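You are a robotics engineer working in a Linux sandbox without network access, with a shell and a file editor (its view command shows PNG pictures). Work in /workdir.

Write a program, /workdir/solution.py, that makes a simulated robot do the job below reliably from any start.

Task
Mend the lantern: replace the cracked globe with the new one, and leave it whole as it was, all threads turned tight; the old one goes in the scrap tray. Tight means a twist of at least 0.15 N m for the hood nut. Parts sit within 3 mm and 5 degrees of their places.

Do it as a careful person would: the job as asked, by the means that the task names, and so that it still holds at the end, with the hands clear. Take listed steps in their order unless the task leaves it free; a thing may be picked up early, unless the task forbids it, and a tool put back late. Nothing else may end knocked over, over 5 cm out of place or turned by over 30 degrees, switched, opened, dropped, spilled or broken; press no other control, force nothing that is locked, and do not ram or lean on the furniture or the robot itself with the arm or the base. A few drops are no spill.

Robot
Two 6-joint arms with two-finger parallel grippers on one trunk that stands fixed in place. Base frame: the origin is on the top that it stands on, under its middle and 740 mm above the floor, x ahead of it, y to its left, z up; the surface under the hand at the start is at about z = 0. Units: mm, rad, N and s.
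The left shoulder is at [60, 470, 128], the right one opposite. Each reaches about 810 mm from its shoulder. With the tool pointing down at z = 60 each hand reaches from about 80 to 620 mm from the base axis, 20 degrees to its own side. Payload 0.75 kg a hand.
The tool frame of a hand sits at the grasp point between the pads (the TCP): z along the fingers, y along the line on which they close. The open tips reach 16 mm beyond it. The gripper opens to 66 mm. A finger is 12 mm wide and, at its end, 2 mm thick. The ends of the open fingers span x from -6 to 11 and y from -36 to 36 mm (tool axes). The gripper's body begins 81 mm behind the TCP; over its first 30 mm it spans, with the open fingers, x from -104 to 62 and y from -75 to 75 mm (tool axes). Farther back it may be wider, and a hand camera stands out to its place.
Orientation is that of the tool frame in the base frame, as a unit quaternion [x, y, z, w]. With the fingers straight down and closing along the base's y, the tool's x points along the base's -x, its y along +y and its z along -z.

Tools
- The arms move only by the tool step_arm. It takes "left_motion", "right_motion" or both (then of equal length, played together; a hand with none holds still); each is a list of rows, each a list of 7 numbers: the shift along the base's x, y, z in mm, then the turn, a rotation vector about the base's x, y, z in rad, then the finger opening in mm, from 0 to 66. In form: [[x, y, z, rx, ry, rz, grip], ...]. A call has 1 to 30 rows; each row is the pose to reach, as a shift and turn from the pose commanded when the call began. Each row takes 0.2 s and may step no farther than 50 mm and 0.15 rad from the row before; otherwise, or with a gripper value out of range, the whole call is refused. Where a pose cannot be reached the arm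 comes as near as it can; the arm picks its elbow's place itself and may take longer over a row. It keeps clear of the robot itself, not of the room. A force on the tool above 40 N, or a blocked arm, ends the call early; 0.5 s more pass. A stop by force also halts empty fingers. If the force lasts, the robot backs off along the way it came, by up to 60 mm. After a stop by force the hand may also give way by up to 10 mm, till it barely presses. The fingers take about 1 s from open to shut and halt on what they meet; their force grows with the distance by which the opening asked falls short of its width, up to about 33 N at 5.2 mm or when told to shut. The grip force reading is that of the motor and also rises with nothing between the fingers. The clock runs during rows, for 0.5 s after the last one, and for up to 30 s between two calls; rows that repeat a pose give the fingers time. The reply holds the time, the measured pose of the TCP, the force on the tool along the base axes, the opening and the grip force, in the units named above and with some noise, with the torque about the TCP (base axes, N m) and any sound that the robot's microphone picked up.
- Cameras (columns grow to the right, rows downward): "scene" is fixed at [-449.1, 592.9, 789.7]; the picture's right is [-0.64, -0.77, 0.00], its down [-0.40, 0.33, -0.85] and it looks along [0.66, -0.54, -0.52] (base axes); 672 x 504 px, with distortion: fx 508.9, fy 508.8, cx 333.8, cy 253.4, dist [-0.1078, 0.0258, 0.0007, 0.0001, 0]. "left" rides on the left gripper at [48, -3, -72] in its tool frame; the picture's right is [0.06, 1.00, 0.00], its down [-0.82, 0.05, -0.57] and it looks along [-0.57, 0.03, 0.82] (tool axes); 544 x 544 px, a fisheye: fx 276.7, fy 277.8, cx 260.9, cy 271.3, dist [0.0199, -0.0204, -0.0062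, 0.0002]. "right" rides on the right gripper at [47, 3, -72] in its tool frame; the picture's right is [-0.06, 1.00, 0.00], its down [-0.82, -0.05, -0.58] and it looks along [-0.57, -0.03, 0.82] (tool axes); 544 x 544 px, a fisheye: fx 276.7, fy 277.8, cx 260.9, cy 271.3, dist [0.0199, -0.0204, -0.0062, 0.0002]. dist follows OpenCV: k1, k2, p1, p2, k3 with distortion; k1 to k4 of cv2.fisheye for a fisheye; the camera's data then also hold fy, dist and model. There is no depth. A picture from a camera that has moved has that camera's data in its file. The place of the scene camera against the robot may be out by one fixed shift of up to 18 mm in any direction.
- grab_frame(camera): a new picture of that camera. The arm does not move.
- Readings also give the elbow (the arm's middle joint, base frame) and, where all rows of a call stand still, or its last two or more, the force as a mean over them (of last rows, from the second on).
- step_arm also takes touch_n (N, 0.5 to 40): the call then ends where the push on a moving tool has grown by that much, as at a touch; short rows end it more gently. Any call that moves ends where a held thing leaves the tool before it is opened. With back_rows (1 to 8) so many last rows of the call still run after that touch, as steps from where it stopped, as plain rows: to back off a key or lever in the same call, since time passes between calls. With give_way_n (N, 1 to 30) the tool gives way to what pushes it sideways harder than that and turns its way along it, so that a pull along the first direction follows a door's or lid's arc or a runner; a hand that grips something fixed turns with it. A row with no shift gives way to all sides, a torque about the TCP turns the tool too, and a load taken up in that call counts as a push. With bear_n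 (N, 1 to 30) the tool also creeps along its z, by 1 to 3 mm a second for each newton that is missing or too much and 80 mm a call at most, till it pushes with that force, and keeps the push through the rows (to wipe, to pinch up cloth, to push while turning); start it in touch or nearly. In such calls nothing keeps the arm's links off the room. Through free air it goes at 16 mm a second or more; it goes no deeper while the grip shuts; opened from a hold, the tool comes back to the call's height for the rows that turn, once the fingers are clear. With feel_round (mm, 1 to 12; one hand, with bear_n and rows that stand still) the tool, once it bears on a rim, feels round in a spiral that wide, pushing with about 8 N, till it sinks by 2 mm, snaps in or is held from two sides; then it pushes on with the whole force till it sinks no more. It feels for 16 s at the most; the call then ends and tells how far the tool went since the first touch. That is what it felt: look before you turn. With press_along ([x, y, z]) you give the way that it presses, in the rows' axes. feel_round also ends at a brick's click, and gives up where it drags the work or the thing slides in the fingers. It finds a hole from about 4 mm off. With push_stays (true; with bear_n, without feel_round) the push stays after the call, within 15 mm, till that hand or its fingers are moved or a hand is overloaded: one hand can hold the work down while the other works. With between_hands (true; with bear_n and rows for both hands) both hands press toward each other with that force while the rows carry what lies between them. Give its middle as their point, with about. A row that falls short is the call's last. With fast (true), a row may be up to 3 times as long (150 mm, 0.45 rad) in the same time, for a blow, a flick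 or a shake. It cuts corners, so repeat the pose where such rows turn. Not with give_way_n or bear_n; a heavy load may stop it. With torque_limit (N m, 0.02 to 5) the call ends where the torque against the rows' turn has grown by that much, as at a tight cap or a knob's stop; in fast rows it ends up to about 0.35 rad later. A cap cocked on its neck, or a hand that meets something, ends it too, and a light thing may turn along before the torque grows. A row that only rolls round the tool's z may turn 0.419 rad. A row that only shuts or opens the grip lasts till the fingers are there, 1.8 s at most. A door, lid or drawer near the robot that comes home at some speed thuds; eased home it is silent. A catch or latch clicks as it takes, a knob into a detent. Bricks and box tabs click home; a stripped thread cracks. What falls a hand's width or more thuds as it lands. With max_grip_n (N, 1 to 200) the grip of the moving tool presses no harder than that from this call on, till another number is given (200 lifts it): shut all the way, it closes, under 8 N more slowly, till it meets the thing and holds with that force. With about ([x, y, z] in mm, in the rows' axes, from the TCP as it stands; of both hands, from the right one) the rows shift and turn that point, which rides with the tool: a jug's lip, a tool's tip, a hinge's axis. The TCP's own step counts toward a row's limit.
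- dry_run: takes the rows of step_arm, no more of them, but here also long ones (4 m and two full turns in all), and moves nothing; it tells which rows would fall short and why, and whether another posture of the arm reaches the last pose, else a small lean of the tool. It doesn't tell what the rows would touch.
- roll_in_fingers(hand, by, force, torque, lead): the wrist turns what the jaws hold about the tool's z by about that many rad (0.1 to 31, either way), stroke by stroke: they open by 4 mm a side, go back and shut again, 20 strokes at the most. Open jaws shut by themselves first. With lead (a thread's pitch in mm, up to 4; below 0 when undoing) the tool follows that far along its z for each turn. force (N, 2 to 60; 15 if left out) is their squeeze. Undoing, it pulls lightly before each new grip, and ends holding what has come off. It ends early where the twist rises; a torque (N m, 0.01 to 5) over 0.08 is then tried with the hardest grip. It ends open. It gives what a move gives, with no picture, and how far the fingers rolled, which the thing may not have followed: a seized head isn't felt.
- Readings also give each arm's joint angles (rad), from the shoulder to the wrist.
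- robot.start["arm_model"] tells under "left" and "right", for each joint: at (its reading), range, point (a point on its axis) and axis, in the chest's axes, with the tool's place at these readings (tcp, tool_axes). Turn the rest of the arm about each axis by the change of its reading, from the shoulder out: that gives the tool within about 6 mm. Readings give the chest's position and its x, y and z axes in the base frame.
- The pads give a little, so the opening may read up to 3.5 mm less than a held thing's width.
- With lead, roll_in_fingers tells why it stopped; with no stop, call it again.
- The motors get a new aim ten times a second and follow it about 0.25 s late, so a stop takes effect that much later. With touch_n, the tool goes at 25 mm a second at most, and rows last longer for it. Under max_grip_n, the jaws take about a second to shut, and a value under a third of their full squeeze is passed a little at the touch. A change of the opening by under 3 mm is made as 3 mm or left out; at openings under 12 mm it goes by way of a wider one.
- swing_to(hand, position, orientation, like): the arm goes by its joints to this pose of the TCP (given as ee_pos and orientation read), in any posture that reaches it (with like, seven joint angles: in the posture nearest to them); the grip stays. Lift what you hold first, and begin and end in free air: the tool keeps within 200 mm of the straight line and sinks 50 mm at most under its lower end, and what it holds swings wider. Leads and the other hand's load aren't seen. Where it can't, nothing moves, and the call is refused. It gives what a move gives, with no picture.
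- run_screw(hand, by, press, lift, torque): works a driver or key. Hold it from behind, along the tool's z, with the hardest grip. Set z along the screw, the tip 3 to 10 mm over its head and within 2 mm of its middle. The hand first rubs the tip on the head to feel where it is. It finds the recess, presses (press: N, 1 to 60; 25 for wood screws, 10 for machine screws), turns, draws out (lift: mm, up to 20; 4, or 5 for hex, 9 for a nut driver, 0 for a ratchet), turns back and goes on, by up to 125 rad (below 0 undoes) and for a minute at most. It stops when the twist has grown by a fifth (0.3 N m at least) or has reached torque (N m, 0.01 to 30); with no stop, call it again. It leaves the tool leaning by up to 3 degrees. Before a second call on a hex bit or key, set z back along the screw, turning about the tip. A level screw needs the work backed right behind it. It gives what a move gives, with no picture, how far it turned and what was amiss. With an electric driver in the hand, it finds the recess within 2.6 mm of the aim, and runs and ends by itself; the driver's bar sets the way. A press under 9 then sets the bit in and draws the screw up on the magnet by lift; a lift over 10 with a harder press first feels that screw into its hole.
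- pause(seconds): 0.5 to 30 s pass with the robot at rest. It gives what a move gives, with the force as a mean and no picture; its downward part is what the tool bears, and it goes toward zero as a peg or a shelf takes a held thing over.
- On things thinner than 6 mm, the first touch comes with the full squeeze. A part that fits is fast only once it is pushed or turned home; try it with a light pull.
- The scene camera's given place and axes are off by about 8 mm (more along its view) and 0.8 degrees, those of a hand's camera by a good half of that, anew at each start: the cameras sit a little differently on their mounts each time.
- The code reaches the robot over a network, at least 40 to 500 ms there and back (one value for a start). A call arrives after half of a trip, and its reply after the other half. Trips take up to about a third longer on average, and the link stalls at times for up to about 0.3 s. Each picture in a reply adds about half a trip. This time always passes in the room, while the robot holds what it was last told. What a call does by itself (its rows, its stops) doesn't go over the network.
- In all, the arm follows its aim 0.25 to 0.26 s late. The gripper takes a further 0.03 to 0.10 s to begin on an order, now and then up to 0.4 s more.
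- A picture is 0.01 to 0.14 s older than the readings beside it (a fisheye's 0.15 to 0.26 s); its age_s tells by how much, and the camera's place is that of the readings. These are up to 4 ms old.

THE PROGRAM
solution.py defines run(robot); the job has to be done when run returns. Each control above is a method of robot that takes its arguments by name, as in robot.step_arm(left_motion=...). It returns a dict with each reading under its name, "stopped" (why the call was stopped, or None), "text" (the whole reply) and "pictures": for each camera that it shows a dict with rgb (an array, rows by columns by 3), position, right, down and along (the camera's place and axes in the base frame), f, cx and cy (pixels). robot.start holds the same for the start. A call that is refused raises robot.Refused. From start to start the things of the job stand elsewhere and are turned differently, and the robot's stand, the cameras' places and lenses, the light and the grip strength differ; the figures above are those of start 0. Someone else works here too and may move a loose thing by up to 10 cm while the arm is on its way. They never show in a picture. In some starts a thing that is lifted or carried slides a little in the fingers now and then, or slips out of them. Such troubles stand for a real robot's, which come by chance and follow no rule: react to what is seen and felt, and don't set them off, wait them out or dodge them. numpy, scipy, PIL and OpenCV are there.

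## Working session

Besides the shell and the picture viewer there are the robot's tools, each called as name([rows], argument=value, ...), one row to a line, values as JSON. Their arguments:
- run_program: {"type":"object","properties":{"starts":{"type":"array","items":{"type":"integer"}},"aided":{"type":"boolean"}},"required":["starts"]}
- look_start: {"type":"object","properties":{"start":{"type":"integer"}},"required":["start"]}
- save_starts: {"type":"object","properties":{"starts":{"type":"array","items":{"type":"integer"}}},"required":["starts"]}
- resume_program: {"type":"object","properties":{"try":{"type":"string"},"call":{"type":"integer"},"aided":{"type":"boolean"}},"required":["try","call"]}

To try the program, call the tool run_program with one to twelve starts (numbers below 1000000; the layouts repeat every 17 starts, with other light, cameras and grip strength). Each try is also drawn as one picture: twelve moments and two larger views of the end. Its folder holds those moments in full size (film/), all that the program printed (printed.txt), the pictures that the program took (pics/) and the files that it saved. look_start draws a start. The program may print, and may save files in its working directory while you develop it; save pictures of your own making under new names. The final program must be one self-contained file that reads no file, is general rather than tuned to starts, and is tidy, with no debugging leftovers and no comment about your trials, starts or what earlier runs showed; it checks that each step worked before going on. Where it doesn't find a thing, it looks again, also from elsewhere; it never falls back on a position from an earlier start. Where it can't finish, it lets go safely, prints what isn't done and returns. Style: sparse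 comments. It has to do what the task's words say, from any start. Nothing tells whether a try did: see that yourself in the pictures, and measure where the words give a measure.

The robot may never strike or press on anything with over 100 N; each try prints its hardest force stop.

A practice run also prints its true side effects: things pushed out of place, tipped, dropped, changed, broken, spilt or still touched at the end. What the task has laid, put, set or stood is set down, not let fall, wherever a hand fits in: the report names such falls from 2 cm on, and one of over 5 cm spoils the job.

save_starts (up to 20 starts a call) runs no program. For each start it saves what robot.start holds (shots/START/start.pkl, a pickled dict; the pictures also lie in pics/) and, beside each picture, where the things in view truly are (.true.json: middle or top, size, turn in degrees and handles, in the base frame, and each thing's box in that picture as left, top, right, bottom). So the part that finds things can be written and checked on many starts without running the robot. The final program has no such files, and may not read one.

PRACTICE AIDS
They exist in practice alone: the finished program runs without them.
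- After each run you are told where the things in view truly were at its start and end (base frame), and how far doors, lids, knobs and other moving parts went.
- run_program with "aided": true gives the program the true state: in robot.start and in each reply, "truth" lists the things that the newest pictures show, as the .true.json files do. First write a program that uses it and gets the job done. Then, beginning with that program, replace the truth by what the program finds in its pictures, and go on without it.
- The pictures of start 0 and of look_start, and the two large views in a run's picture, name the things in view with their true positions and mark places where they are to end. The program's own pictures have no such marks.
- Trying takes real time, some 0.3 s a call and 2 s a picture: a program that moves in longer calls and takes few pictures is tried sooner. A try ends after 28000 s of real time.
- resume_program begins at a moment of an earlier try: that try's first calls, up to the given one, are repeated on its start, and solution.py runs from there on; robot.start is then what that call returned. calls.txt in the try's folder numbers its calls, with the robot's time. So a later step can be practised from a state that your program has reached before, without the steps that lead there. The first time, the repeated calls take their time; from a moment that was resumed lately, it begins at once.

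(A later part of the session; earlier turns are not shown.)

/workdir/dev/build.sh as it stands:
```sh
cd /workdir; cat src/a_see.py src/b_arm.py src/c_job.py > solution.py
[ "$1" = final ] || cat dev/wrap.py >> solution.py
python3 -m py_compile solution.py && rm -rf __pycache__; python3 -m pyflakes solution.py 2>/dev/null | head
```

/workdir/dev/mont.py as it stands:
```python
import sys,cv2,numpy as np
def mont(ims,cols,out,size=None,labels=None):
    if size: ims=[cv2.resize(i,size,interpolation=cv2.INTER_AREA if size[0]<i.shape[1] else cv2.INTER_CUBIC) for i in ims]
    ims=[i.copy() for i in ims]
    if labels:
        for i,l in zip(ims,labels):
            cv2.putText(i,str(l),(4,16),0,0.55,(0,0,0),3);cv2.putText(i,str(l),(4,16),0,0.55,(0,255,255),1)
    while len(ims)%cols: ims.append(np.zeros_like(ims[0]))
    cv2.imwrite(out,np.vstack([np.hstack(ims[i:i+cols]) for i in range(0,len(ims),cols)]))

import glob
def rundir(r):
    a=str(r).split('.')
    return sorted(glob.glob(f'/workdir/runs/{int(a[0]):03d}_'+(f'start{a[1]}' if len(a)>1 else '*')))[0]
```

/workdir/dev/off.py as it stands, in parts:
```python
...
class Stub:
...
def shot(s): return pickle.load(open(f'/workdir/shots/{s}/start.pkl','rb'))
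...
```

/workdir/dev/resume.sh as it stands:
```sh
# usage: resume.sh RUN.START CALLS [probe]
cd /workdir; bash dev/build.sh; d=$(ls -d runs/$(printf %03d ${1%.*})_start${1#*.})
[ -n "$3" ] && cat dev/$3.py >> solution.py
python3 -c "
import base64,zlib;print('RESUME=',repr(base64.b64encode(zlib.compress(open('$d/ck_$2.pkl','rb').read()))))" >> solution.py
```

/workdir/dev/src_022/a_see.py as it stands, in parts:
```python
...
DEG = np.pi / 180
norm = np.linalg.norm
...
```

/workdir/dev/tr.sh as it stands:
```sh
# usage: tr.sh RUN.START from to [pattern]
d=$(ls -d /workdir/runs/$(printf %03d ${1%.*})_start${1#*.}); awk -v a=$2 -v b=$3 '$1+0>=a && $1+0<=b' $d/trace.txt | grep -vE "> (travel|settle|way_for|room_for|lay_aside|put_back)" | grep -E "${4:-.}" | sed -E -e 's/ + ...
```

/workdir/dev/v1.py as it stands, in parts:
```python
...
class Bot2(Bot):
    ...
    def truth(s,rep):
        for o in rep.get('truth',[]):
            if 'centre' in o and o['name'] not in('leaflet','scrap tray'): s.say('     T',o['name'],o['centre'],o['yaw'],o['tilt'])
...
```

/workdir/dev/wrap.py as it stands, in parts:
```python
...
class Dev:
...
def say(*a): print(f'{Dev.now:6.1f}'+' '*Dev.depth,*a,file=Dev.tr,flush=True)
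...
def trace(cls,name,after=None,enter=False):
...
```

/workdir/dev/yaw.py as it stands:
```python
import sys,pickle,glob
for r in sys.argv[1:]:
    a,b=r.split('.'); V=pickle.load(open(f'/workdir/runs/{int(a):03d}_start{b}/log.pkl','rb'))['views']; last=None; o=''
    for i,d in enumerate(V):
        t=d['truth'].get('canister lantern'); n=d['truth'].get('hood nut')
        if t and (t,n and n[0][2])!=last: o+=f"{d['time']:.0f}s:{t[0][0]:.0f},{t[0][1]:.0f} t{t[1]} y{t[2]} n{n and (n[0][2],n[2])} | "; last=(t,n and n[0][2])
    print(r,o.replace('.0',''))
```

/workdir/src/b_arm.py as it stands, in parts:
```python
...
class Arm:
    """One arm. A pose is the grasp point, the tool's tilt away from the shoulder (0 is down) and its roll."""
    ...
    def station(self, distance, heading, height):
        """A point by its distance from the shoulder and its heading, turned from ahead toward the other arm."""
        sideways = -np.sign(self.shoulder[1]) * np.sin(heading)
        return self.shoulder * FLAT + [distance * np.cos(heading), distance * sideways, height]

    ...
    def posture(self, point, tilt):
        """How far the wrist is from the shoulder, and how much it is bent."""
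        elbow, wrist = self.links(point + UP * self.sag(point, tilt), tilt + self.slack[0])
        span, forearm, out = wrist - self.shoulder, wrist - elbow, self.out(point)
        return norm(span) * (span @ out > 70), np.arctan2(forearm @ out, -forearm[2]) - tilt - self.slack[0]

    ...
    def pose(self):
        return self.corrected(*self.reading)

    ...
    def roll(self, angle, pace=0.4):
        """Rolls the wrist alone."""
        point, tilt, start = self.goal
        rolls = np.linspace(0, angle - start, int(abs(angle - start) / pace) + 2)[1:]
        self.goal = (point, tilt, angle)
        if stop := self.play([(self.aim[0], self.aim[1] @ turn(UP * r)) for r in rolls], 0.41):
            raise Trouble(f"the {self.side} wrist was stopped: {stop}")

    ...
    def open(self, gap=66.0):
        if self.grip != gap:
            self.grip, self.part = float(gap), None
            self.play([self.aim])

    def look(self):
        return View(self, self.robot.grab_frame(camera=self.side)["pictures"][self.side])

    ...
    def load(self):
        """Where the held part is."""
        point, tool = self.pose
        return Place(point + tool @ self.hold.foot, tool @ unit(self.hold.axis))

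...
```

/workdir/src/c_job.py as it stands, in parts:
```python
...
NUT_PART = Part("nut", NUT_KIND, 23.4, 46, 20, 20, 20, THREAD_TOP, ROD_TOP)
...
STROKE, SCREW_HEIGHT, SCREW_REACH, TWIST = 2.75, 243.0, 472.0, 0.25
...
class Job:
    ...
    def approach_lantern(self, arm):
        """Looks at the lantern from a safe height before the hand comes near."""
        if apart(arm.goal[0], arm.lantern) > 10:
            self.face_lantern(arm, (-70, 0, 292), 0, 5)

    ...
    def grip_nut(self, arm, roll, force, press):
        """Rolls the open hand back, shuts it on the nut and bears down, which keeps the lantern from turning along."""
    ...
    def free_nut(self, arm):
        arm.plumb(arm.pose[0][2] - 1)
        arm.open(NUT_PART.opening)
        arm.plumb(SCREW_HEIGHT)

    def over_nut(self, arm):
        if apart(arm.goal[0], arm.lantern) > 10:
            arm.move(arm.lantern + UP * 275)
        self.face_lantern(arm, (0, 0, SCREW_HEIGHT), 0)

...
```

```bash
cd /workdir; for s in 17 18 19 20 21 22 24 26 27 31 33; do echo "== $s: idle $(awk '/> screw_on/{f=1} f&&/roll/&&/r2.75/{for(i=1;i<=NF;i++) if($i=="Tz") printf "%s ",$(i+1)}' runs/023_start$s/trace.txt)"; awk '/> tighten/{f=1; printf "| "} /> free_nut/{f=0} f&&/ roll /{for(i=1;i<=NF;i++) if($i=="Tz") printf "%s ",$(i+1)} f&&/follow/{printf "P "}' runs/023_start$s/trace.txt; echo; done | sed 's/0\././g'
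```

```text
== 17: idle .17 .11 .13 .1 .07 .07 
| .1 .13 .11 .1 .1 .1 .11 .11 .11 .13 .13 .1 .14 .1 .1 .12 | .11 .12 .09 .11 .11 .1 .16 .13 .29 P .26 .38 .38 
== 18: idle .09 .15 .1 .13 .12 .11 
| .13 .11 .12 .12 .15 .13 .13 .11 .14 .09 .11 .13 .16 .12 .14 .11 | .11 .11 .13 .15 .13 .13 .14 .08 .13 .17 .29 P .33 .41 .38 
== 19: idle .1 .07 .1 .09 .1 .11 
| .09 .09 .13 .14 .11 .11 .13 .1 .11 .13 .1 .1 .1 .12 .07 .07 | .14 .1 .11 .14 .1 .13 .12 .14 .12 .1 .09 .1 .1 .28 P .29 .35 .45 .49 
== 20: idle .16 .13 .11 .11 .12 .08 
| .11 .14 .17 .11 .11 .15 .13 .12 .14 .11 .15 .16 .12 .1 .11 .14 | .13 .12 .06 .08 .12 .12 .12 .27 P .32 .38 .38 
== 21: idle .12 .13 .1 .11 .13 .14 
| .14 .12 .11 .13 .11 .13 .09 .11 .08 .12 .15 .12 .15 .11 .12 .1 | .11 .13 .13 .11 .13 .1 .11 .09 .13 .1 .08 .12 .09 .21 .36 P .31 .25 .21 .0 .13 .26 .36 .44 | .08 .54 P .52 .56 
== 22: idle .08 .11 .08 .11 .1 .14 
| .12 .09 .14 .12 .09 .09 .14 .14 .1 .09 .08 .11 .13 .06 .09 .1 | .1 .14 .08 .11 .13 .11 .09 .11 .26 P .21 .31 .4 .39 
== 24: idle .1 .08 .09 .13 .09 .11 
| .11 .07 .11 .11 .14 .08 .1 .11 .08 .08 .09 .11 .13 .07 .08 .07 | .08 .09 .08 .03 .1 .11 .08 .18 .29 P .29 .25 .19 .13 .04 .08 .26 .35 | .33 P .25 .2 .15 .08 .13 .24 .36 .45 
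== 26: idle .1 .12 .14 .11 .1 .09 
| .14 .12 .12 .13 .14 .12 .14 .12 .11 .13 .16 .1 .07 .12 .11 .14 | .15 .14 .11 .07 .13 .12 .19 .34 P .41 .47 
== 27: idle .08 .1 .13 .09 .08 .09 
| .09 .09 .1 .09 .11 .09 .13 .1 .04 .08 .1 .09 .11 .11 .15 .09 | .11 .05 .09 .08 .07 .1 .25 P .3 .37 .42 
== 31: idle .12 .11 .12 .1 .11 .13 
| .09 .1 .09 .13 .17 .09 .1 .1 .13 .14 .15 .15 .09 .13 .08 .11 | .14 .13 .1 .11 .1 .12 .1 .14 .14 .31 P .33 .28 .23 .14 .12 .01 .21 .32 | .5 P .48 .47 
== 33: idle .09 .07 .07 .13 .06 .14 
| .13 .1 .07 .09 .1 .1 .14 .11 .11 .12 .11 .09 .08 .13 .09 .09 | .12 .1 .1 .13 .09 .09 .14 .31 P .28 .33 .38 .48 
```

```bash
cd /workdir; F=1 W=210 bash dev/tr.sh 23.21 696 745 | sed -E 's/trim \[[^]]*\]//' | grep -v "> " | cut -c1-175
```

```text
 696.9 l [285.9 78.1 255.] t17 off [-0.3 -0.8 0.4] rot [-0.1 0.2 -0.1]  gap 23.8 F [5.6, -8.1, 3.8] Tz 0.1
 698.3 l [285.9 78.1 252.] t17 off [-0.5 -0.9 0.7] rot [-0.1 0.2 -0.2]  gap 23.8 F [5.7, -8.1, 3.4] Tz 0.11
 699.6 l [285.9 78.1 249.] t17 off [-0.2 -0.8 -0.] rot [0.1 0.1 -0.2]  gap 23.8 F [4.7, -7.6, 4.1] Tz -0.06
 700.9 l [285.9 78.1 246.] t17 off [-0.1 -0.5 0.3] rot [-0. -0.2 -0.1]  gap 23.8 F [6.6, -9.4, 4.0] Tz -0.02
 702.3 l [285.9 78.1 243.] t17 off [-0.2 -0.5 3.2] rot [-0. -0.6 -0.2]  gap 23.8 F [6.2, -8.6, 4.9] Tz -0.07
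 703.6 l [285.9 78.1 240.] t17 off [-0.3 -0.4 6.2] rot [-0. -1.1 -0.1]  gap 23.8 F [5.2, -8.3, 6.9] Tz 0.0
 703.6 touch_down True foot [285.6 77.6 227.1] lantern [286. 78.1]
 703.6 check_hold v65 Fit([285.3 78.2 227.4] tilt[0.3 1.2] [0.5] n25) hold [5.9 -0.1 17.8] [-17. 0.8 -54.7]
 705.1 l [285.9 78.1 244.] t17 off [-1.7 -0.3 2.4] rot [0.1 -0.8 -0.1]  gap 23.8 F [0.4, 0.6, -2.1] Tz -0.05
 706.5 open l [285.9 78.1 244.] t17 off [-3.5 -0.8 2.2] rot [-0.1 -0.3 -0.1]  gap 45.8 F [-1.4, 3.2, -2.7] Tz -0.05
 708.4 l [285.9 78.1 254.] t17 off [-3.1 -0.7 4.7] rot [-0.1 -0.4 -0.1]  gap 45.8 F [-4.3, 8.4, -4.4] Tz -0.09
 710.4 l [285.9 78.1 274.] t17 off [-0.2 -0.7 6.] rot [0.2 -0.5 -0.]  gap 45.8 F [-4.2, 7.6, -4.6] Tz 0.01
 711.5 l [285.9 78.1 275.] t17 off [-0.5 -0.9 5.2] rot [0.1 -0.4 -0.2]  gap 45.8 F [-3.9, 7.0, -4.6] Tz 0.05
 711.5 next_step CK 413 screw_on 
 711.5 open l [285.9 78.1 275.] t17 off [-0.5 -0.9 5.2] rot [0.1 -0.4 -0.2]  gap 45.8 F [-3.9, 7.0, -4.6] Tz 0.05
 713.4 l [286. 78.1 258.] t0 off [-4.2 -0.9 8.7] rot [0. -0.4 -0.1]  gap 45.8 F [-6.1, 11.4, -6.4] Tz 0.04
 715.6 l [286. 78.1 243.] t0 off [-0.5 -0.1 2.6] rot [-0.2 0.2 0.1]  gap 45.8 F [7.3, -10.6, 5.0] Tz 0.09
 715.6 find v66 HOODED_KIND Fit([284.9 78.1 0.9] tilt[0.1 0.] [1. 0.8 0.] n143)
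 715.6 take_bearing l slack [-0.4 1.7 0.5] rise -5.1 lantern [285.3 78.2] true [460.0, 256.0, 39.0] tilt 0
 718.6 roll l [286. 78.1 243.] t0 r-2.75 off [-0.2 -1.5 1.8] rot [-0.5 -0.2 -0.9]  gap 45.8 F [6.7, -11.0, 5.1] Tz -0.08
 718.6 find v67 HOODED_KIND Fit([285.4 73.9 0.4] tilt[0. 0.9] [1. 0.8 0.] n145)
 718.6 take_bearing l slack [-0.1 1.9 0.3] rise -5.3 lantern [285.5 77.7] true [460.0, 256.0, 39.0] tilt 0
 722.0 shut l [286. 78.1 243.] t0 r-2.75 off [-1.3 -0.7 1.1] rot [-0.3 0.1 -0.1]  gap 23.5 F [2.1, -1.8, 0.1] Tz -0.09
 723.1 l [286. 78.1 240.1] t0 r-2.75 off [-0.8 -1. 4.1] rot [-0.2 -0. -0.1]  gap 23.5 F [6.9, -9.2, 5.9] Tz -0.11
 727.6 roll l [286. 78.1 240.1] t0 r2.75 off [-1.2 -0.8 3.2] rot [-0.1 -0.5 0.5]  gap 23.2 F [5.6, -8.6, 5.4] Tz 0.12
 728.7 l [286. 78.1 242.3] t0 r2.75 off [-2.9 -1.1 1.3] rot [-0.2 -0.2 0.1]  gap 23.2 F [-3.1, 3.9, -3.2] Tz 0.15
 730.1 open l [286. 78.1 242.3] t0 r2.75 off [-2.9 -1.2 3.1] rot [-0.2 -0.2 -0.]  gap 46.1 F [-2.5, 4.5, -4.6] Tz 0.15
 731.2 l [286. 78.1 243.] t0 r2.75 off [-2.8 -1. 3.4] rot [-0.1 -0.3 -0.]  gap 46.1 F [-2.7, 4.6, -4.7] Tz 0.06
 735.6 roll l [286. 78.1 243.] t0 r-2.75 off [-2. -2.6 7.] rot [-0.4 -0.7 -1.]  gap 46.1 F [1.3, -1.8, 0.0] Tz -0.08
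 735.6 find v68 HOODED_KIND Fit([284. 77.5 -0.] tilt[0.2 0.6] [1. 0.81 0.] n151)
 735.6 take_bearing l slack [0. 2. 0.3] rise -5.3 lantern [285.1 78.9] true [460.0, 256.0, 39.0] tilt 0
 737.6 l [285.1 78.9 243.] t0 r-2.75 off [0.1 -2.1 -0.2] rot [-0.3 -0.5 -0.7]  gap 46.1 F [3.7, -8.4, 4.3] Tz -0.06
 738.7 l [285.1 78.9 243.] t0 r-2.75 off [-0.3 -2. -0.2] rot [-0.3 -0.5 -0.7]  gap 46.1 F [0.7, -2.4, -0.4] Tz 0.0
 739.8 l [285.1 78.9 243.] t0 r-2.75 off [-0.6 -0.7 -0.2] rot [-0.4 -0.3 -0.5]  gap 46.1 F [-0.3, -0.1, -1.6] Tz 0.11
 742.0 shut l [285.1 78.9 243.] t0 r-2.75 off [-0. -0.6 0.] rot [-0.5 -0.6 -0.5]  gap 23.8 F [-0.6, -0.3, 0.7] Tz 0.04
 743.1 l [285.1 78.9 239.] t0 r-2.75 off [0. -0.8 3.9] rot [-0.5 -0.8 -0.6]  gap 23.8 F [4.0, -8.5, 8.4] Tz 0.02
```

```bash
cd /workdir; W=170 bash dev/tr.sh 23.29 355 383 | sed -E 's/trim \[[^]]*\]//' | grep -v "> "
```

```text
 356.6 l [244. 154.1 72.4] t37 off [-5. -2.8 1.9] rot [-0.1 -1.3 -0.1]  gap 57.4 Tz 0.04
 358.6 l [244. 154.1 72.4] t37 off [-0.1 1.6 1.3] rot [0.2 -0.4 -0.]  gap 57.4 Tz -0.03
 360.6 l [244. 154.1 72.4] t37 off [1.3 -1.1 -0.] rot [-0.1 0.2 0.1]  gap 57.4 Tz 0.03
 362.6 l [244. 154.1 72.4] t37 off [-0.2 0.8 -0.1] rot [0.3 0.1 -0.]  gap 57.4 Tz -0.04
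 364.0 l [244. 154.1 68.4] t37 off [-0.5 0.8 0.4] rot [0.2 -0.2 0.]  gap 57.4 Tz -0.03
 365.2 l [244. 154.1 65.4] t37 off [-0.2 0.8 -0.8] rot [0.3 -0.2 0.1]  gap 57.4 Tz -0.03
 366.4 l [244. 154.1 62.4] t37 off [-0.1 0.8 -0.] rot [0.4 -0.1 0.1]  gap 57.4 Tz -0.04
 367.6 l [244. 154.1 59.4] t37 off [0.7 0.7 0.6] rot [0.4 -0.3 -0.]  gap 57.4 Tz -0.01
 368.8 l [244. 154.1 56.4] t37 off [2.1 0.5 2.7] rot [0.4 -0.8 0.1]  gap 57.2 Tz -0.04
 370.0 l [244. 154.1 53.4] t37 off [3.8 0.4 5.4] rot [0.4 -1.4 0.1]  gap 57.4 Tz 0.06
 371.2 l [244. 154.1 50.4] t37 off [5.3 0.5 6.9] rot [0.4 -1.7 0.2]  gap 57.2 Tz -0.02
 372.9 l [244. 154.1 47.4] t37 off [6. -1.1 7.8] rot [0.3 -1.8 -0.1]  gap 57.2 Tz -0.02
 375.3 l [244. 154.1 44.4] t37 off [7. -1.4 7.] rot [0.2 -1.9 -0.2]  gap 56.8 Tz 0.05
 377.0 l [244. 154.1 41.4] t37 off [7.1 -1.6 7.6] rot [0.1 -2.2 -0.2]  gap 56.8 Tz -0.03
 378.2 l [244. 154.1 38.4] t37 off [7.3 -2. 8.3] rot [0.3 -2.3 -0.4]  gap 56.8 Tz -0.04
 379.4 l [244. 154.1 35.4] t37 off [7.2 -1.8 8.4] rot [0.3 -2.3 -0.4]  gap 56.8 Tz -0.06
 380.6 l [244. 154.1 32.4] t37 off [7.6 -1.8 8.7] rot [0.3 -2.3 -0.5]  gap 56.8 Tz -0.03
 380.6 touch_down False foot [248.5 143.5 -11.2] lantern [250.3 -60.2]
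 380.6 !! TROUBLE the cracked globe does not come to rest
 381.6 open r [307.6 -434.9 360.] t0 off [1.7 -3.8 9.4] rot [-0.2 0.5 -0.9]  gap 66.0 Tz -0.01
 382.4 r [307.6 -434.9 360.] t0 off [1.7 -3.8 9.4] rot [-0.2 0.5 -0.9]  gap 66.0 Tz -0.01
```

```bash
cd /workdir; for a in "17 445 466" "22 392 425" "27 555 576"; do set -- $a; echo == $1; W=150 bash dev/tr.sh 23.$1 $2 $3 "find|shut|pick|TROU|hold|draw| r \[" | sed -E 's/trim \[[^]]*\]//; s/rot \[[^]]*\]//' | tail -14; done
```

```text
== 17
 451.5 > pick_up R hood 0.00 
 457.2 find v43 HOOD_KIND Fit([329.4 -98.5 -1.4] tilt[0.1 0.3] [1. 0.] n104)
 465.2 find v44 HOOD_KIND None
 465.2 !! TROUBLE the hood cannot be picked up
== 22
 397.1 find v33 NEW_KIND Fit([74.8 -215.6 -2.9] tilt[-0.2 0.7] [0.8 1.] n154)
 408.4 find v34 NEW_KIND None
 408.4 !! TROUBLE the new globe cannot be picked up
 416.6 > pick_up R new globe 0.28 
 422.6 find v35 NEW_KIND None
 422.6 !! TROUBLE the new globe cannot be picked up
== 27
 558.4 > pick_up R nut 0.31 
 564.9 find v54 NUT_KIND Fit([232.6 -225.9 2.2] tilt[-0.2 0.] [0.83] n34)
 575.2 find v55 NUT_KIND None
 575.2 !! TROUBLE the nut cannot be picked up
```

```bash
cd /workdir; W=150 bash dev/tr.sh 23.17 738 790 "find|bearing|TROU|roll|shut" | sed -E 's/trim \[[^]]*\]//; s/rot \[[^]]*\]//; s/true.*//'; python3 dev/yaw.py 23.17 | tr '|' '\n' | tail -9 | tr '\n' '|'; echo;  W=150 bash dev/tr.sh 23.18 586 690 "find|bearing|hold|touch_down" | sed -E 's/true.*//'
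```

```text
 739.3 shut r [169.7 -135. 243.] t0 r-1.50 off [0.5 0.7 -0.2]   gap 23.6 Tz 0.04
 741.3 roll r [169.7 -135. 235.8] t0 r-1.30 off [1.2 0.2 6.6]   gap 23.2 Tz 0.1
 742.1 roll r [169.7 -135. 235.8] t0 r-1.10 off [1.1 0.4 6.6]   gap 23.2 Tz 0.13
 743.1 roll r [169.7 -135. 235.8] t0 r-0.90 off [1.2 0.8 6.5]   gap 23.2 Tz 0.11
 744.1 roll r [169.7 -135. 235.8] t0 r-0.70 off [1. 0.7 6.]   gap 23.2 Tz 0.1
 744.9 roll r [169.7 -135. 235.8] t0 r-0.50 off [1. 1. 5.9]   gap 23.2 Tz 0.1
 745.7 roll r [169.7 -135. 235.8] t0 r-0.30 off [1. 1.8 6.1]   gap 23.2 Tz 0.1
 746.5 roll r [169.7 -135. 235.8] t0 r-0.10 off [1. 2.2 6.]   gap 23.2 Tz 0.11
 747.3 roll r [169.7 -135. 235.8] t0 r0.10 off [1. 2.3 5.9]   gap 23.2 Tz 0.11
 748.3 roll r [169.7 -135. 235.8] t0 r0.30 off [1.1 2.6 5.8]   gap 23.2 Tz 0.11
 749.3 roll r [169.7 -135. 235.8] t0 r0.50 off [1.2 2.8 5.8]   gap 23.2 Tz 0.13
 750.1 roll r [169.7 -135. 235.8] t0 r0.70 off [1.4 2.8 5.7]   gap 23.2 Tz 0.13
 750.9 roll r [169.7 -135. 235.8] t0 r0.90 off [1.8 2.9 5.8]   gap 23.2 Tz 0.1
 751.7 roll r [169.7 -135. 235.8] t0 r1.10 off [2.2 3. 5.7]   gap 23.2 Tz 0.14
 752.5 roll r [169.7 -135. 235.8] t0 r1.30 off [2.1 3. 5.4]   gap 23.2 Tz 0.1
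 753.3 roll r [169.7 -135. 235.8] t0 r1.50 off [2.4 2.9 5.3]   gap 23.2 Tz 0.1
 754.1 roll r [169.7 -135. 235.8] t0 r1.70 off [2.3 2.9 5.1]   gap 23.1 Tz 0.12
 760.6 roll r [169.7 -135. 243.] t0 r-1.50 off [0.8 -1.5 -0.4]   gap 46.2 Tz -0.06
 760.6 find v72 HOODED_KIND Fit([175. -125.7 0.1] tilt[-0.4 0.1] [1. 0.87 0.] n154)
 760.6 take_bearing r slack [1.5 -0.6 1.6] rise -3.6 lantern [173.6 -125.2] 
 760.6 !! TROUBLE the lantern has moved from under the hand
 784.7 find v73 HOODED_KIND Fit([172.7 -128.6 -0.4] tilt[0.2 0.7] [0.87 0.98 0.] n136)
 784.7 take_bearing r slack [1.2 -0.6 1.6] rise -3.5 lantern [173.5 -125.6] 
 602s:177,-131 t0 y-38 n(253, 1) | 621s:177,-131 t0 y-38 n(238, 1) | 654s:179,-133 t0 y-39 n(237, 58) | 672s:179,-130 t0 y-42 n(236, 98) | 689s:180,-129 t0 y-44 n(235, 140) | 721s:181,-128 t0 y-45 n(234, -122) | 736s:182,-127 t0 y-47 n(233, -83) | 761s:187,-117 t0 y-47 n(232, 93) | |
 594.4 find v60 HOODED_KIND Fit([251.2 -47.9 1.4] tilt[0.4 -0.2] [0.98 0.95 1.] n185)
 594.4 take_bearing r slack [-0.7 1.2 -0.9] rise -1.8 lantern [253. -48.8] 
 594.4 check_hold v61 Fit([252.7 -43.6 249.1] tilt[-2.6 -5.9] [0.96] n43) hold [5. 0.1 18.9] [-14.8 -0.5 -55.3]
 605.5 check_hold v62 Fit([253.9 -49.6 245.4] tilt[-0.2 -1.8] [0.6] n27) hold [4.5 0.1 19.4] [-12.9 -0.4 -55.8]
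 605.5 find v63 HOODED_KIND Fit([253.4 -48.3 0.7] tilt[0. -0.1] [1. 0.94 0.] n167)
 605.5 take_bearing r slack [-0.6 1.2 -0.9] rise -2.2 lantern [253.4 -48.7] 
 612.0 check_hold v64 Fit([253.7 -48.1 244.7] tilt[0.5 -1.2] [0.58] n26) hold [4. 0.1 20.] [-12. -0.9 -56.]
 612.0 find v65 HOODED_KIND Fit([253. -48.4 0.3] tilt[0.2 -0.] [1. 1. 0.] n171)
 612.0 take_bearing r slack [-0.7 1.2 -0.9] rise -2.3 lantern [253.6 -48.6] 
 619.9 touch_down True foot [253.3 -48.9 234.6] lantern [253.6 -48.6]
 619.9 check_hold v66 Fit([253.4 -48.7 234.4] tilt[-0.1 -2.2] [0.58] n26) hold [3.8 0.2 20.2] [-12.3 -0.8 -56.]
 625.1 find v67 HOODED_KIND Fit([253.7 -48.6 0.2] tilt[0. -0.] [1. 0.99 0.] n167)
 625.1 take_bearing r slack [-0.6 1.2 -0.9] rise -2.4 lantern [253.8 -48.6] 
 625.1 check_hold v68 Fit([251.9 -48.4 249.5] tilt[0.8 -2.1] [0.6] n27) hold [4. 0.2 19.7] [-11. -1.6 -56.2]
 632.0 check_hold v69 Fit([254.2 -46.7 244.7] tilt[1.8 0.] [0.58] n26) hold [3.8 0.2 20.2] [-11.7 -1.3 -56.1]
 632.0 find v70 HOODED_KIND Fit([253.3 -48.6 0.2] tilt[0.1 -0.] [1. 1. 0.] n167)
 632.0 take_bearing r slack [-0.7 1.1 -0.9] rise -2.4 lantern [253.7 -48.6] 
 640.0 touch_down True foot [255.1 -46.1 234.2] lantern [253.7 -48.6]
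 640.0 check_hold v71 Fit([254.9 -46.6 234.7] tilt[0.8 -1.2] [0.62] n28) hold [4.2 0.1 19.6] [-11.6 -0.9 -56.1]
 645.1 find v72 HOODED_KIND Fit([253.6 -48.4 0.2] tilt[0. -0.] [1. 1. 0.] n164)
 645.1 take_bearing r slack [-0.6 1.1 -0.9] rise -2.5 lantern [253.7 -48.5] 
 645.1 check_hold v73 Fit([252.9 -47.2 249.8] tilt[1.9 -0.3] [0.62] n28) hold [4.2 0.3 19.8] [-12. -1.9 -56.]
 650.2 check_hold v74 Fit([252.3 -50.1 245.] tilt[1.5 -0.4] [0.6] n27) hold [4. 0.2 20.] [-12.2 -1.5 -56.]
 650.2 find v75 HOODED_KIND Fit([253.8 -48.8 0.1] tilt[-0. 0.] [1. 1. 0.] n165)
 650.2 take_bearing r slack [-0.7 1.1 -0.9] rise -2.6 lantern [253.7 -48.6] 
 654.9 check_hold v76 Fit([252.6 -51.1 247.] tilt[0.5 -1.2] [0.62] n28) hold [4.1 0.1 19.7] [-11.3 -0.8 -56.2]
 654.9 find v77 HOODED_KIND Fit([253.4 -48.5 0.1] tilt[0.1 -0.1] [1. 0.97 0.] n164)
 654.9 take_bearing r slack [-0.6 1.1 -0.9] rise -2.6 lantern [253.7 -48.7] 
 664.0 touch_down True foot [253.3 -51.7 234.5] lantern [253.7 -48.7]
 664.0 check_hold v78 Fit([253.8 -50.7 233.6] tilt[0.3 -1.] [0.51] n23) hold [3.2 0.2 20.9] [-13.2 -0.6 -55.8]
 669.5 find v79 HOODED_KIND Fit([253.4 -48.5 -0.1] tilt[0. -0.] [1. 1. 0.] n168)
 669.5 take_bearing r slack [-0.6 1.1 -0.9] rise -2.6 lantern [253.4 -48.6] 
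 669.5 check_hold v80 Fit([253.9 -48.5 251.4] tilt[0.3 -0.9] [0.62] n28) hold [4.6 0.2 19.3] [-12.5 -0.7 -55.9]
 674.5 check_hold v81 Fit([252.1 -47.6 245.9] tilt[0. -1.] [0.61] n27) hold [4. 0. 19.9] [-11.6 -0.2 -56.1]
 674.5 find v82 HOODED_KIND Fit([253.7 -48.9 -0.] tilt[0. 0.] [1. 0.99 0.] n169)
 674.5 take_bearing r slack [-0.6 1.1 -0.9] rise -2.5 lantern [253.7 -48.7] 
 684.8 touch_down True foot [252. -47.2 226.5] lantern [253.7 -48.7]
 684.8 check_hold v83 Fit([252. -47.3 226.5] tilt[-0.6 -1.1] [0.51] n23) hold [4.1 -0. 19.9] [-12.3 0.3 -56.]
```

```bash
cd /workdir; for s in 17 18 19 20 21 22 24 26 27 31 33; do echo -n "$s: "; awk '/> put_on/{printf " %s:",$5; f=1} /CK/{f=0} f&&/touch_down/{printf "x"}' runs/023_start$s/trace.txt; echo; done; cat > dev/mv2.py <<'EOF'
import sys,pickle,numpy as np
for r in sys.argv[2:]:
    a,b=r.split('.'); V=pickle.load(open(f'/workdir/runs/{int(a):03d}_start{b}/log.pkl','rb'))['views']; 
    for name in sys.argv[1].split(','):
        last=None; o=''
        for i,d in enumerate(V):
            t=next((v for k,v in d['truth'].items() if name in k),None)
            if t and (last is None or np.abs(np.subtract(t[0],last)).max()>4) : o+=f"v{i}:{t[0][0]:.0f},{t[0][1]:.0f},{t[0][2]:.0f}{' t%s'%t[1] if t[1] else ''} | "; last=t[0]
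        print(r,name,o)
EOF
python3 dev/mv2.py hood 23.17 | cut -c1-600; python3 dev/mv2.py new 23.22; python3 dev/mv2.py nut 23.27; python3 dev/w.py 3,400 23.17:43,44,72 23.22:33,34,35
```

```text
17:  new:x hood:x nut:x
18:  new:x hood:x nut:xxxx
19:  new:x hood:x nut:x
20:  new:x hood:x nut:x
21:  new:x hood:x nut:x
22:  new:x hood:x nut:x
24:  new:x hood:x nut:x
26:  new:x hood:x nut:x
27:  new:x hood:x nut:x
31:  new:x hood:x nut:x
33:  new:x hood:x nut:x
23.17 hood v0:169,-141,206 | v24:170,-139,272 | v25:327,-105,70 | v26:331,-101,16 | v44:365,-21,16 | v47:362,-25,39 t2 | v48:101,-123,269 t1 | v49:235,-163,264 t2 | v51:170,-141,230 t1 | v52:170,-141,206 | v72:177,-128,206 | 
23.22 new v0:82,-221,35 | v34:24,-301,35 | v39:26,-304,72 t1 | v40:248,-135,288 t1 | v42:245,-136,184 | v46:246,-135,159 | v73:253,-136,159 | 
23.27 nut v0:216,-29,232 | v15:216,-31,237 | v19:217,-32,264 t1 | v21:229,-223,58 t4 | v22:230,-216,10 | v55:300,-220,10 | v58:297,-227,39 t1 | v59:216,-28,259 | v63:216,-33,257 | v65:216,-32,238 | v74:215,-28,233 | 
```

View /workdir/view/a.png

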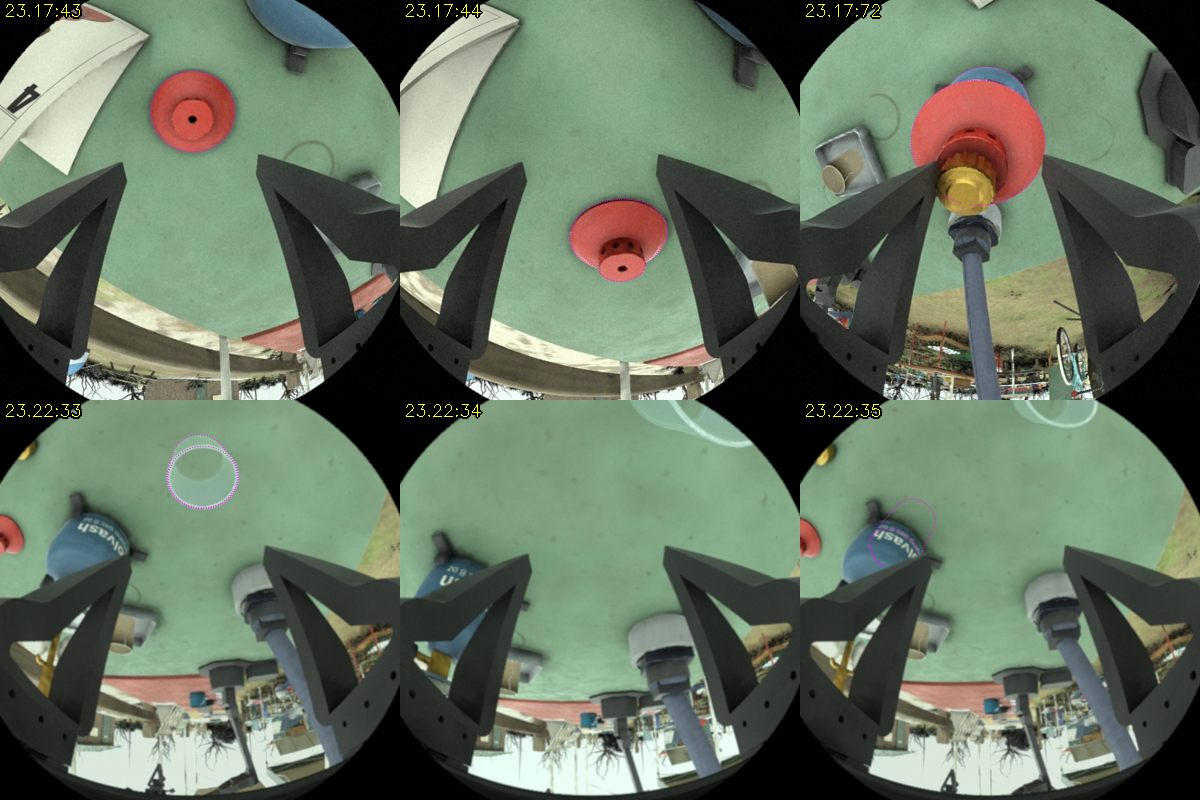

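```bash
cd /workdir; cat > dev/p21.py <<'EOF'

def yaws():
    n,l=Dev.truth['hood nut'],Dev.truth['canister lantern']
    return f"nut {n['yaw']} t{n.get('tilt')} lan {l['yaw']} t{l.get('tilt')} at {n['centre']}"
def report(j,arm,look=True):
    if look: j.look(arm)
    r=arm.reply; say('P',f"roll {arm.goal[2]:.2f} z {arm.pose[0][2]:.1f} gap {arm.gap} F {r[arm.side+'_ft_force']} Tz {arm.torque}",yaws() if look else '')
def mend(self):
    arm=self.fitter
    arm.open(NUT_PART.opening); self.approach_lantern(arm); self.over_nut(arm); report(self,arm)
    self.grip_nut(arm,-STROKE,15,4); report(self,arm)
    for k in range(14):
        arm.roll(arm.goal[2]+0.39); report(self,arm)
    self.free_nut(arm); report(self,arm)
Job.mend=mend
EOF
bash dev/resume.sh 23.21 413 p21
```

```text
(no output)
```

resume_program(try="023_start21", call=413, aided=true)

```text
start 21: the program ran to its end; ended at 753 s after 44 calls; force stops 0; side effects: none; picture: runs/024_start21/film.png
truly, at the start (base frame, mm): canister lantern middle [315.0, 18.0, 118.0], turned -177.0 degrees; new globe middle [328.0, -231.0, 35.0], turned -55.0 degrees; lantern hood middle [314.0, 32.0, 206.0], turned -177.0 degrees; hood nut middle [314.0, 32.0, 232.0], turned -177.0 degrees; cracked globe middle [314.0, 32.0, 159.0], turned -177.0 degrees; scrap tray top [466.0, 257.0, 4.0], turned -77.0 degrees; scrap tray middle [466.0, 257.0, 14.0], turned -77.0 degrees
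truly, at the end (base frame, mm): canister lantern middle [287.0, 62.0, 118.0], turned -178.0 degrees; new globe middle [285.0, 76.0, 159.0], turned -11.0 degrees; lantern hood middle [285.0, 77.0, 206.0], turned -175.0 degrees; hood nut middle [286.0, 76.0, 237.0], turned -72.0 degrees; cracked globe middle [460.0, 256.0, 39.0], turned -143.0 degrees; scrap tray top [466.0, 257.0, 4.0], turned -77.0 degrees; scrap tray middle [466.0, 257.0, 14.0], turned -77.0 degrees
sim 753 real 73 calls 457 views 19
```

```bash
cd /workdir; grep " P " runs/024_start21/trace.txt | cut -c1-170
```

```text
 722.0 P roll 0.00 z 243.0 gap 45.8 F [7.7, -11.0, 4.4] Tz -0.03 nut -124.0 t0 lan -175.0 t0 at [287.0, 75.0, 238.0]
 730.2 P roll -2.75 z 242.2 gap 23.5 F [5.4, -8.9, 6.1] Tz 0.11 nut -123.0 t0 lan -175.0 t0 at [287.0, 75.0, 238.0]
 732.0 P roll -2.36 z 242.0 gap 23.2 F [7.0, -8.6, 6.4] Tz 0.1 nut -142.0 t0 lan -175.0 t0 at [287.0, 75.0, 238.0]
 733.3 P roll -1.97 z 242.1 gap 23.2 F [2.5, -3.0, -0.4] Tz 0.11 nut -165.0 t0 lan -175.0 t0 at [286.0, 75.0, 238.0]
 734.7 P roll -1.58 z 242.1 gap 23.2 F [-0.7, 2.2, 0.2] Tz 0.07 nut 173.0 t0 lan -176.0 t0 at [284.0, 77.0, 238.0]
 736.0 P roll -1.19 z 241.8 gap 23.2 F [0.5, -0.2, 0.2] Tz 0.12 nut 151.0 t0 lan -176.0 t0 at [284.0, 78.0, 238.0]
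 737.3 P roll -0.80 z 241.8 gap 23.2 F [-0.3, -0.8, 0.2] Tz 0.12 nut 129.0 t0 lan -176.0 t0 at [284.0, 78.0, 238.0]
 738.6 P roll -0.41 z 241.9 gap 23.2 F [1.0, 0.5, -0.2] Tz 0.1 nut 107.0 t0 lan -176.0 t0 at [284.0, 79.0, 238.0]
 739.9 P roll -0.02 z 242.2 gap 23.2 F [1.1, -2.8, 0.2] Tz 0.11 nut 84.0 t0 lan -176.0 t0 at [284.0, 79.0, 238.0]
 741.2 P roll 0.37 z 241.8 gap 23.2 F [-0.5, -1.0, 0.0] Tz 0.1 nut 62.0 t0 lan -176.0 t0 at [284.0, 79.0, 238.0]
 742.5 P roll 0.76 z 241.8 gap 23.2 F [0.4, -2.0, -0.2] Tz 0.11 nut 39.0 t0 lan -176.0 t0 at [284.0, 78.0, 238.0]
 743.8 P roll 1.15 z 241.4 gap 23.2 F [-0.3, -2.4, -0.6] Tz 0.1 nut 17.0 t0 lan -176.0 t0 at [284.0, 78.0, 237.0]
 745.1 P roll 1.54 z 241.3 gap 23.2 F [2.9, -5.3, 2.7] Tz 0.06 nut -5.0 t0 lan -176.0 t0 at [284.0, 77.0, 237.0]
 746.4 P roll 1.93 z 241.5 gap 23.2 F [2.6, -4.0, 1.6] Tz 0.11 nut -27.0 t0 lan -177.0 t0 at [285.0, 77.0, 237.0]
 747.6 P roll 2.32 z 241.5 gap 23.2 F [0.8, -1.5, 0.0] Tz 0.09 nut -50.0 t0 lan -177.0 t0 at [286.0, 77.0, 237.0]
 749.0 P roll 2.71 z 241.2 gap 23.2 F [4.3, -8.1, 6.3] Tz 0.12 nut -72.0 t0 lan -178.0 t0 at [286.0, 76.0, 237.0]
 752.9 P roll 2.71 z 244.2 gap 46.4 F [-2.2, 3.6, -4.5] Tz -0.05 nut -72.0 t0 lan -178.0 t0 at [286.0, 76.0, 237.0]
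```

```bash
cd /workdir; python3 - <<'EOF'
s=open('dev/p21.py').read()
s=s[:s.index('def mend')]+'''def mend(self):
    arm=self.fitter
    arm.open(NUT_PART.opening); self.approach_lantern(arm); self.over_nut(arm)
    self.grip_nut(arm,-STROKE,15,4)
    for k in range(5):
        arm.roll(arm.goal[2]+1.1,0.39); report(self,arm)
    self.free_nut(arm); report(self,arm)
Job.mend=mend
'''
open('dev/p21.py','w').write(s)
EOF
bash dev/resume.sh 23.21 413 p21
```

```text
(no output)
```

resume_program(try="023_start21", call=413, aided=true)

```text
start 21: the program ran to its end; ended at 738 s after 22 calls; force stops 0; side effects: none; picture: runs/025_start21/film.png
truly, at the start (base frame, mm): canister lantern middle [315.0, 18.0, 118.0], turned -177.0 degrees; new globe middle [328.0, -231.0, 35.0], turned -55.0 degrees; lantern hood middle [314.0, 32.0, 206.0], turned -177.0 degrees; hood nut middle [314.0, 32.0, 232.0], turned -177.0 degrees; cracked globe middle [314.0, 32.0, 159.0], turned -177.0 degrees; scrap tray top [466.0, 257.0, 4.0], turned -77.0 degrees; scrap tray middle [466.0, 257.0, 14.0], turned -77.0 degrees
truly, at the end (base frame, mm): canister lantern middle [287.0, 61.0, 118.0], turned -178.0 degrees; new globe middle [285.0, 75.0, 159.0], turned -11.0 degrees; lantern hood middle [286.0, 76.0, 206.0], turned -175.0 degrees; hood nut middle [286.0, 75.0, 237.0], turned -74.0 degrees; cracked globe middle [460.0, 256.0, 39.0], turned -143.0 degrees; scrap tray top [466.0, 257.0, 4.0], turned -77.0 degrees; scrap tray middle [466.0, 257.0, 14.0], turned -77.0 degrees
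sim 738 real 54 calls 435 views 8
```

```bash
cd /workdir; grep " P " runs/025_start21/trace.txt | cut -c1-170; for s in 17 19 20 22 24 26 27 31 33; do python3 dev/yaw.py 23.$s | tr '|' '\n' | grep -oE " y-?[0-9]+" | uniq | tr -d '\ny'; echo; done
```

```text
 727.3 P roll -1.65 z 242.4 gap 23.2 F [1.5, -1.4, -0.5] Tz 0.09 nut 177.0 t0 lan -177.0 t0 at [285.0, 76.0, 238.0]
 729.0 P roll -0.55 z 242.5 gap 23.2 F [-1.7, 2.5, -0.2] Tz 0.12 nut 115.0 t1 lan -177.0 t1 at [285.0, 78.0, 238.0]
 730.7 P roll 0.55 z 242.1 gap 23.2 F [5.1, -8.1, 4.2] Tz 0.13 nut 51.0 t0 lan -177.0 t0 at [285.0, 77.0, 238.0]
 732.3 P roll 1.65 z 241.6 gap 23.2 F [4.6, -9.6, 6.3] Tz 0.09 nut -12.0 t0 lan -177.0 t0 at [285.0, 76.0, 237.0]
 734.0 P roll 2.75 z 241.2 gap 23.2 F [4.0, -6.2, 4.5] Tz 0.07 nut -74.0 t0 lan -178.0 t0 at [286.0, 75.0, 237.0]
 738.0 P roll 2.75 z 244.8 gap 46.4 F [-3.8, 4.7, -3.5] Tz 0.09 nut -74.0 t0 lan -178.0 t0 at [286.0, 75.0, 237.0]
 -40 -39 -38 -39 -42 -44 -45 -47
 -122 -121 -120 -127 -129
 -130 -129 -123 -124 -119 -118 -120 -121
 -68 -67 -64 -65 -64 -65 -69 -72 -78 -79 -80
 -119 -118 -117 -118 -115 -116 -117
 -115 -113 -111 -110 -108 -109
 -40 -37 -36 -35 -37 -38 -39
 -163 -164 -163 -164 -167 -170 -171 -176
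 -80 -76 -74 -71 -70 -72 -73
```

```bash
cd /workdir; cat > dev/hold.py <<'EOF'
import sys,re,glob,numpy as np
for f in sorted(glob.glob(f'/workdir/runs/{int(sys.argv[1]):03d}_*/trace.txt')):
    o=''; last=None; low=[]
    for l in open(f):
        m=re.search(r'> (lift_off|pick_up) (\w) (\w+)',l)
        if m: last=None; name=m[3]
        m=re.search(r'^ *([\d.]+) +check_hold (v\d+) Fit\(.*tilt\[.*?\] \[(.*?)\] n\d+\) hold \[(.*?)\] \[(.*?)\]',l)
        if m:
            h=np.array(m[4].split(),float); a=np.array(m[5].split(),float); sh=max(map(float,m[3].split()))
            if sh<=0.45: low.append(f'{name}{m[2]}:{sh}')
            if last is not None and (np.linalg.norm(h-last[0])>3 or np.linalg.norm(a-last[1])>5): o+=f' {name}@{m[1]}{m[2]} d{(h-last[0]).round().astype(int)} a{(a-last[1]).round().astype(int)}'
            last=h,a
    print(f.split('/')[-2][9:],re.sub(' +',' ',o)[:420],'LOW',low)
EOF
python3 dev/hold.py 23; W=150 bash dev/tr.sh 23.18 395 412 | sed -E 's/trim \[[^]]*\]//; s/rot \[[^]]*\]//' | tail -8
```

```text
17  LOW []
18  nut@594.4v61 d[-1 0 1] a[ 7 0 -2] LOW ['crackedv31:0.43']
19  hood@490.9v51 d[ 0 0 -2] a[5 0 0] LOW []
20  new@455.2v40 d[2 0 4] a[-3 0 1] new@486.2v45 d[ 4 0 -2] a[-2 0 1] LOW []
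21  LOW []
22  LOW []
24  cracked@333.7v32 d[-1 0 0] a[ 8 4 -1] LOW ['crackedv30:0.41']
26  LOW ['nutv61:0.43']
27  LOW []
29  LOW ['crackedv35:0.15', 'crackedv37:0.36', 'crackedv39:0.19', 'crackedv41:0.29', 'crackedv43:0.31', 'crackedv45:0.16', 'crackedv47:0.16']
31  new@457.9v45 d[ 4 1 -3] a[-2 -1 1] LOW []
33  LOW []
 403.8 r [99.7 -324.1 95.3] t24 off [-0.1 -0.8 -0.2]   gap 66.1 Tz -0.01
 405.8 r [99.7 -324.1 95.3] t24 off [1. -0.4 0.5]   gap 66.1 Tz -0.07
 405.8 find v37 NEW_KIND Fit([100.3 -324. 1.2] tilt[-0.2 0.3] [1. 0.93] n278)
 408.4 !! text right hand out of reach, approached as far as the arm can: row 8 (row 8: the arm would meet the robot's body; short by 4.0 mm and 0.0 r
 408.4 !! TROUBLE the right arm was stopped: out of reach
 408.4 > back_off R 
 408.4 open r [99.2 -324.7 59.1] t24 off [0. 0. 0.]   gap 66.1 Tz -0.01
 408.4 > park R 
```

```bash
cd /workdir; python3 dev/mv2.py new 23.18; W=150 bash dev/tr.sh 23.18 380 440 "find|pick_up|TROU|shut" | sed -E 's/trim \[[^]]*\]//; s/rot \[[^]]*\]//'; python3 - <<'EOF'
exec(open('/workdir/dev/off.py').read())
s=shot(0); m=s['arm_model']['right']; print(m['range']); a=Arm(Stub(s),'right'); print(a.upper,a.fore,a.hand)
for t in (-50,-55,-62):
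  for r in (180,220,260,300,340):
    p=a.station(r,0.8,20 if t>-60 else 45); print(t,r,np.array(a.posture(p,t*DEG)),end=' | ')
  print()
EOF
```

```text
23.18 new v0:60,-262,35 | v36:97,-322,35 | v40:97,-327,70 t1 | v41:248,-45,285 | v43:252,-47,181 | v47:252,-46,159 | v87:250,-51,159 | 
 382.6 find v35 NEW_KIND Fit([62.6 -263.9 -0.1] tilt[0.2 0.6] [0.91 1.] n189)
 392.4 find v36 NEW_KIND Fit([99.7 -324.1 1.3] tilt[0.3 -0.5] [0.93 0.83] n152)
 405.8 find v37 NEW_KIND Fit([100.3 -324. 1.2] tilt[-0.2 0.3] [1. 0.93] n278)
 408.4 !! TROUBLE the right arm was stopped: out of reach
 415.3 > pick_up R new globe 0.24 
 420.5 find v38 NEW_KIND Fit([100.9 -324. -0.1] tilt[0.1 0.5] [0.95 1.] n167)
 426.4 find v39 NEW_KIND Fit([100.6 -324.6 1.4] tilt[-0.1 0.5] [0.98 0.95] n280)
 431.5 shut r [100.9 -324. 54.5] t14 off [-1.2 -0.8 -1.5]   gap 56.6 Tz 0.09
[[-3.05433, 3.05433], [-1.81514, 1.22173], [0.0, 0.0], [0.03491, 3.10669], [-3.05433, 3.05433], [-1.8326, 2.19911], [-3.05433, 3.05433]]
305.86040933733153 299.98234948076527 199.7208301605018
-50 180 [333.82   1.51] | -50 220 [373.89   1.59] | -50 260 [413.96   1.68] | -50 300 [454.03   1.78] | -50 340 [494.1    1.89] | 
-55 180 [343.75   1.58] | -55 220 [383.81   1.67] | -55 260 [423.87   1.76] | -55 300 [463.93   1.86] | -55 340 [503.99   1.98] | 
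-62 180 [356.67   1.74] | -62 220 [396.73   1.83] | -62 260 [436.8    1.92] | -62 300 [476.87   2.03] | -62 340 [516.94   2.15] | 
```

```bash
cd /workdir; for s in 17 20 27; do W=130 bash dev/tr.sh 23.$s 280 420 "find_tray|OLD_KIND|check_hold" | tail -4; done; python3 dev/w.py 3,400 23.17:30,31,32 23.27:31,32,33
```

```text
 352.4 check_hold v31 Fit([227.2 144.5 60.5] tilt[-0.4 -1.7] [0.63] n79) hold [28.9 0. 42.8] [-31. 0.2 -48.2]
 379.5 find v32 OLD_KIND None
 405.0 check_hold v35 Fit([160.9 -320.8 35.3] tilt[0.9 1.1] [0.69 0.93] n196) hold [13.2 -0.2 50.2] [-16.1 0. -55.]
 413.4 check_hold v37 Fit([166.5 -139.1 250.3] tilt[-0.7 -0.] [0.56 0.91] n177) hold [13.3 -0.5 50.4] [-16.1 0.5 -55.]
 378.2 check_hold v30 Fit([269. -76.1 247.5] tilt[2.5 4.7] [0.65] n86) hold [34.5 0.3 34.2] [-43.9 -0.1 -36.8]
 381.1 find_tray v31 (0.80,[222. 196. 0.]) true [229.0, 198.0, 14.0] tilt 0
 386.3 check_hold v32 Fit([223.2 183.6 59.3] tilt[0.7 -0.3] [0.77] n101) hold [34.6 0.4 34.5] [-44. -0.9 -36.7]
 411.9 find v33 OLD_KIND None
 356.3 check_hold v31 Fit([219.3 -31.2 254.5] tilt[-0.7 0.9] [0.66] n82) hold [26.7 0.2 45.4] [-32.7 -0.6 -47.1]
 360.8 find_tray v32 (0.87,[294. 208. 0.]) true [296.0, 207.0, 14.0] tilt 0
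 366.1 check_hold v33 Fit([285.3 214.9 49.7] tilt[-2.3 1.9] [0.74] n93) hold [26.3 0.3 47.1] [-31.3 -0.3 -48.]
 393.6 find v34 OLD_KIND None
```

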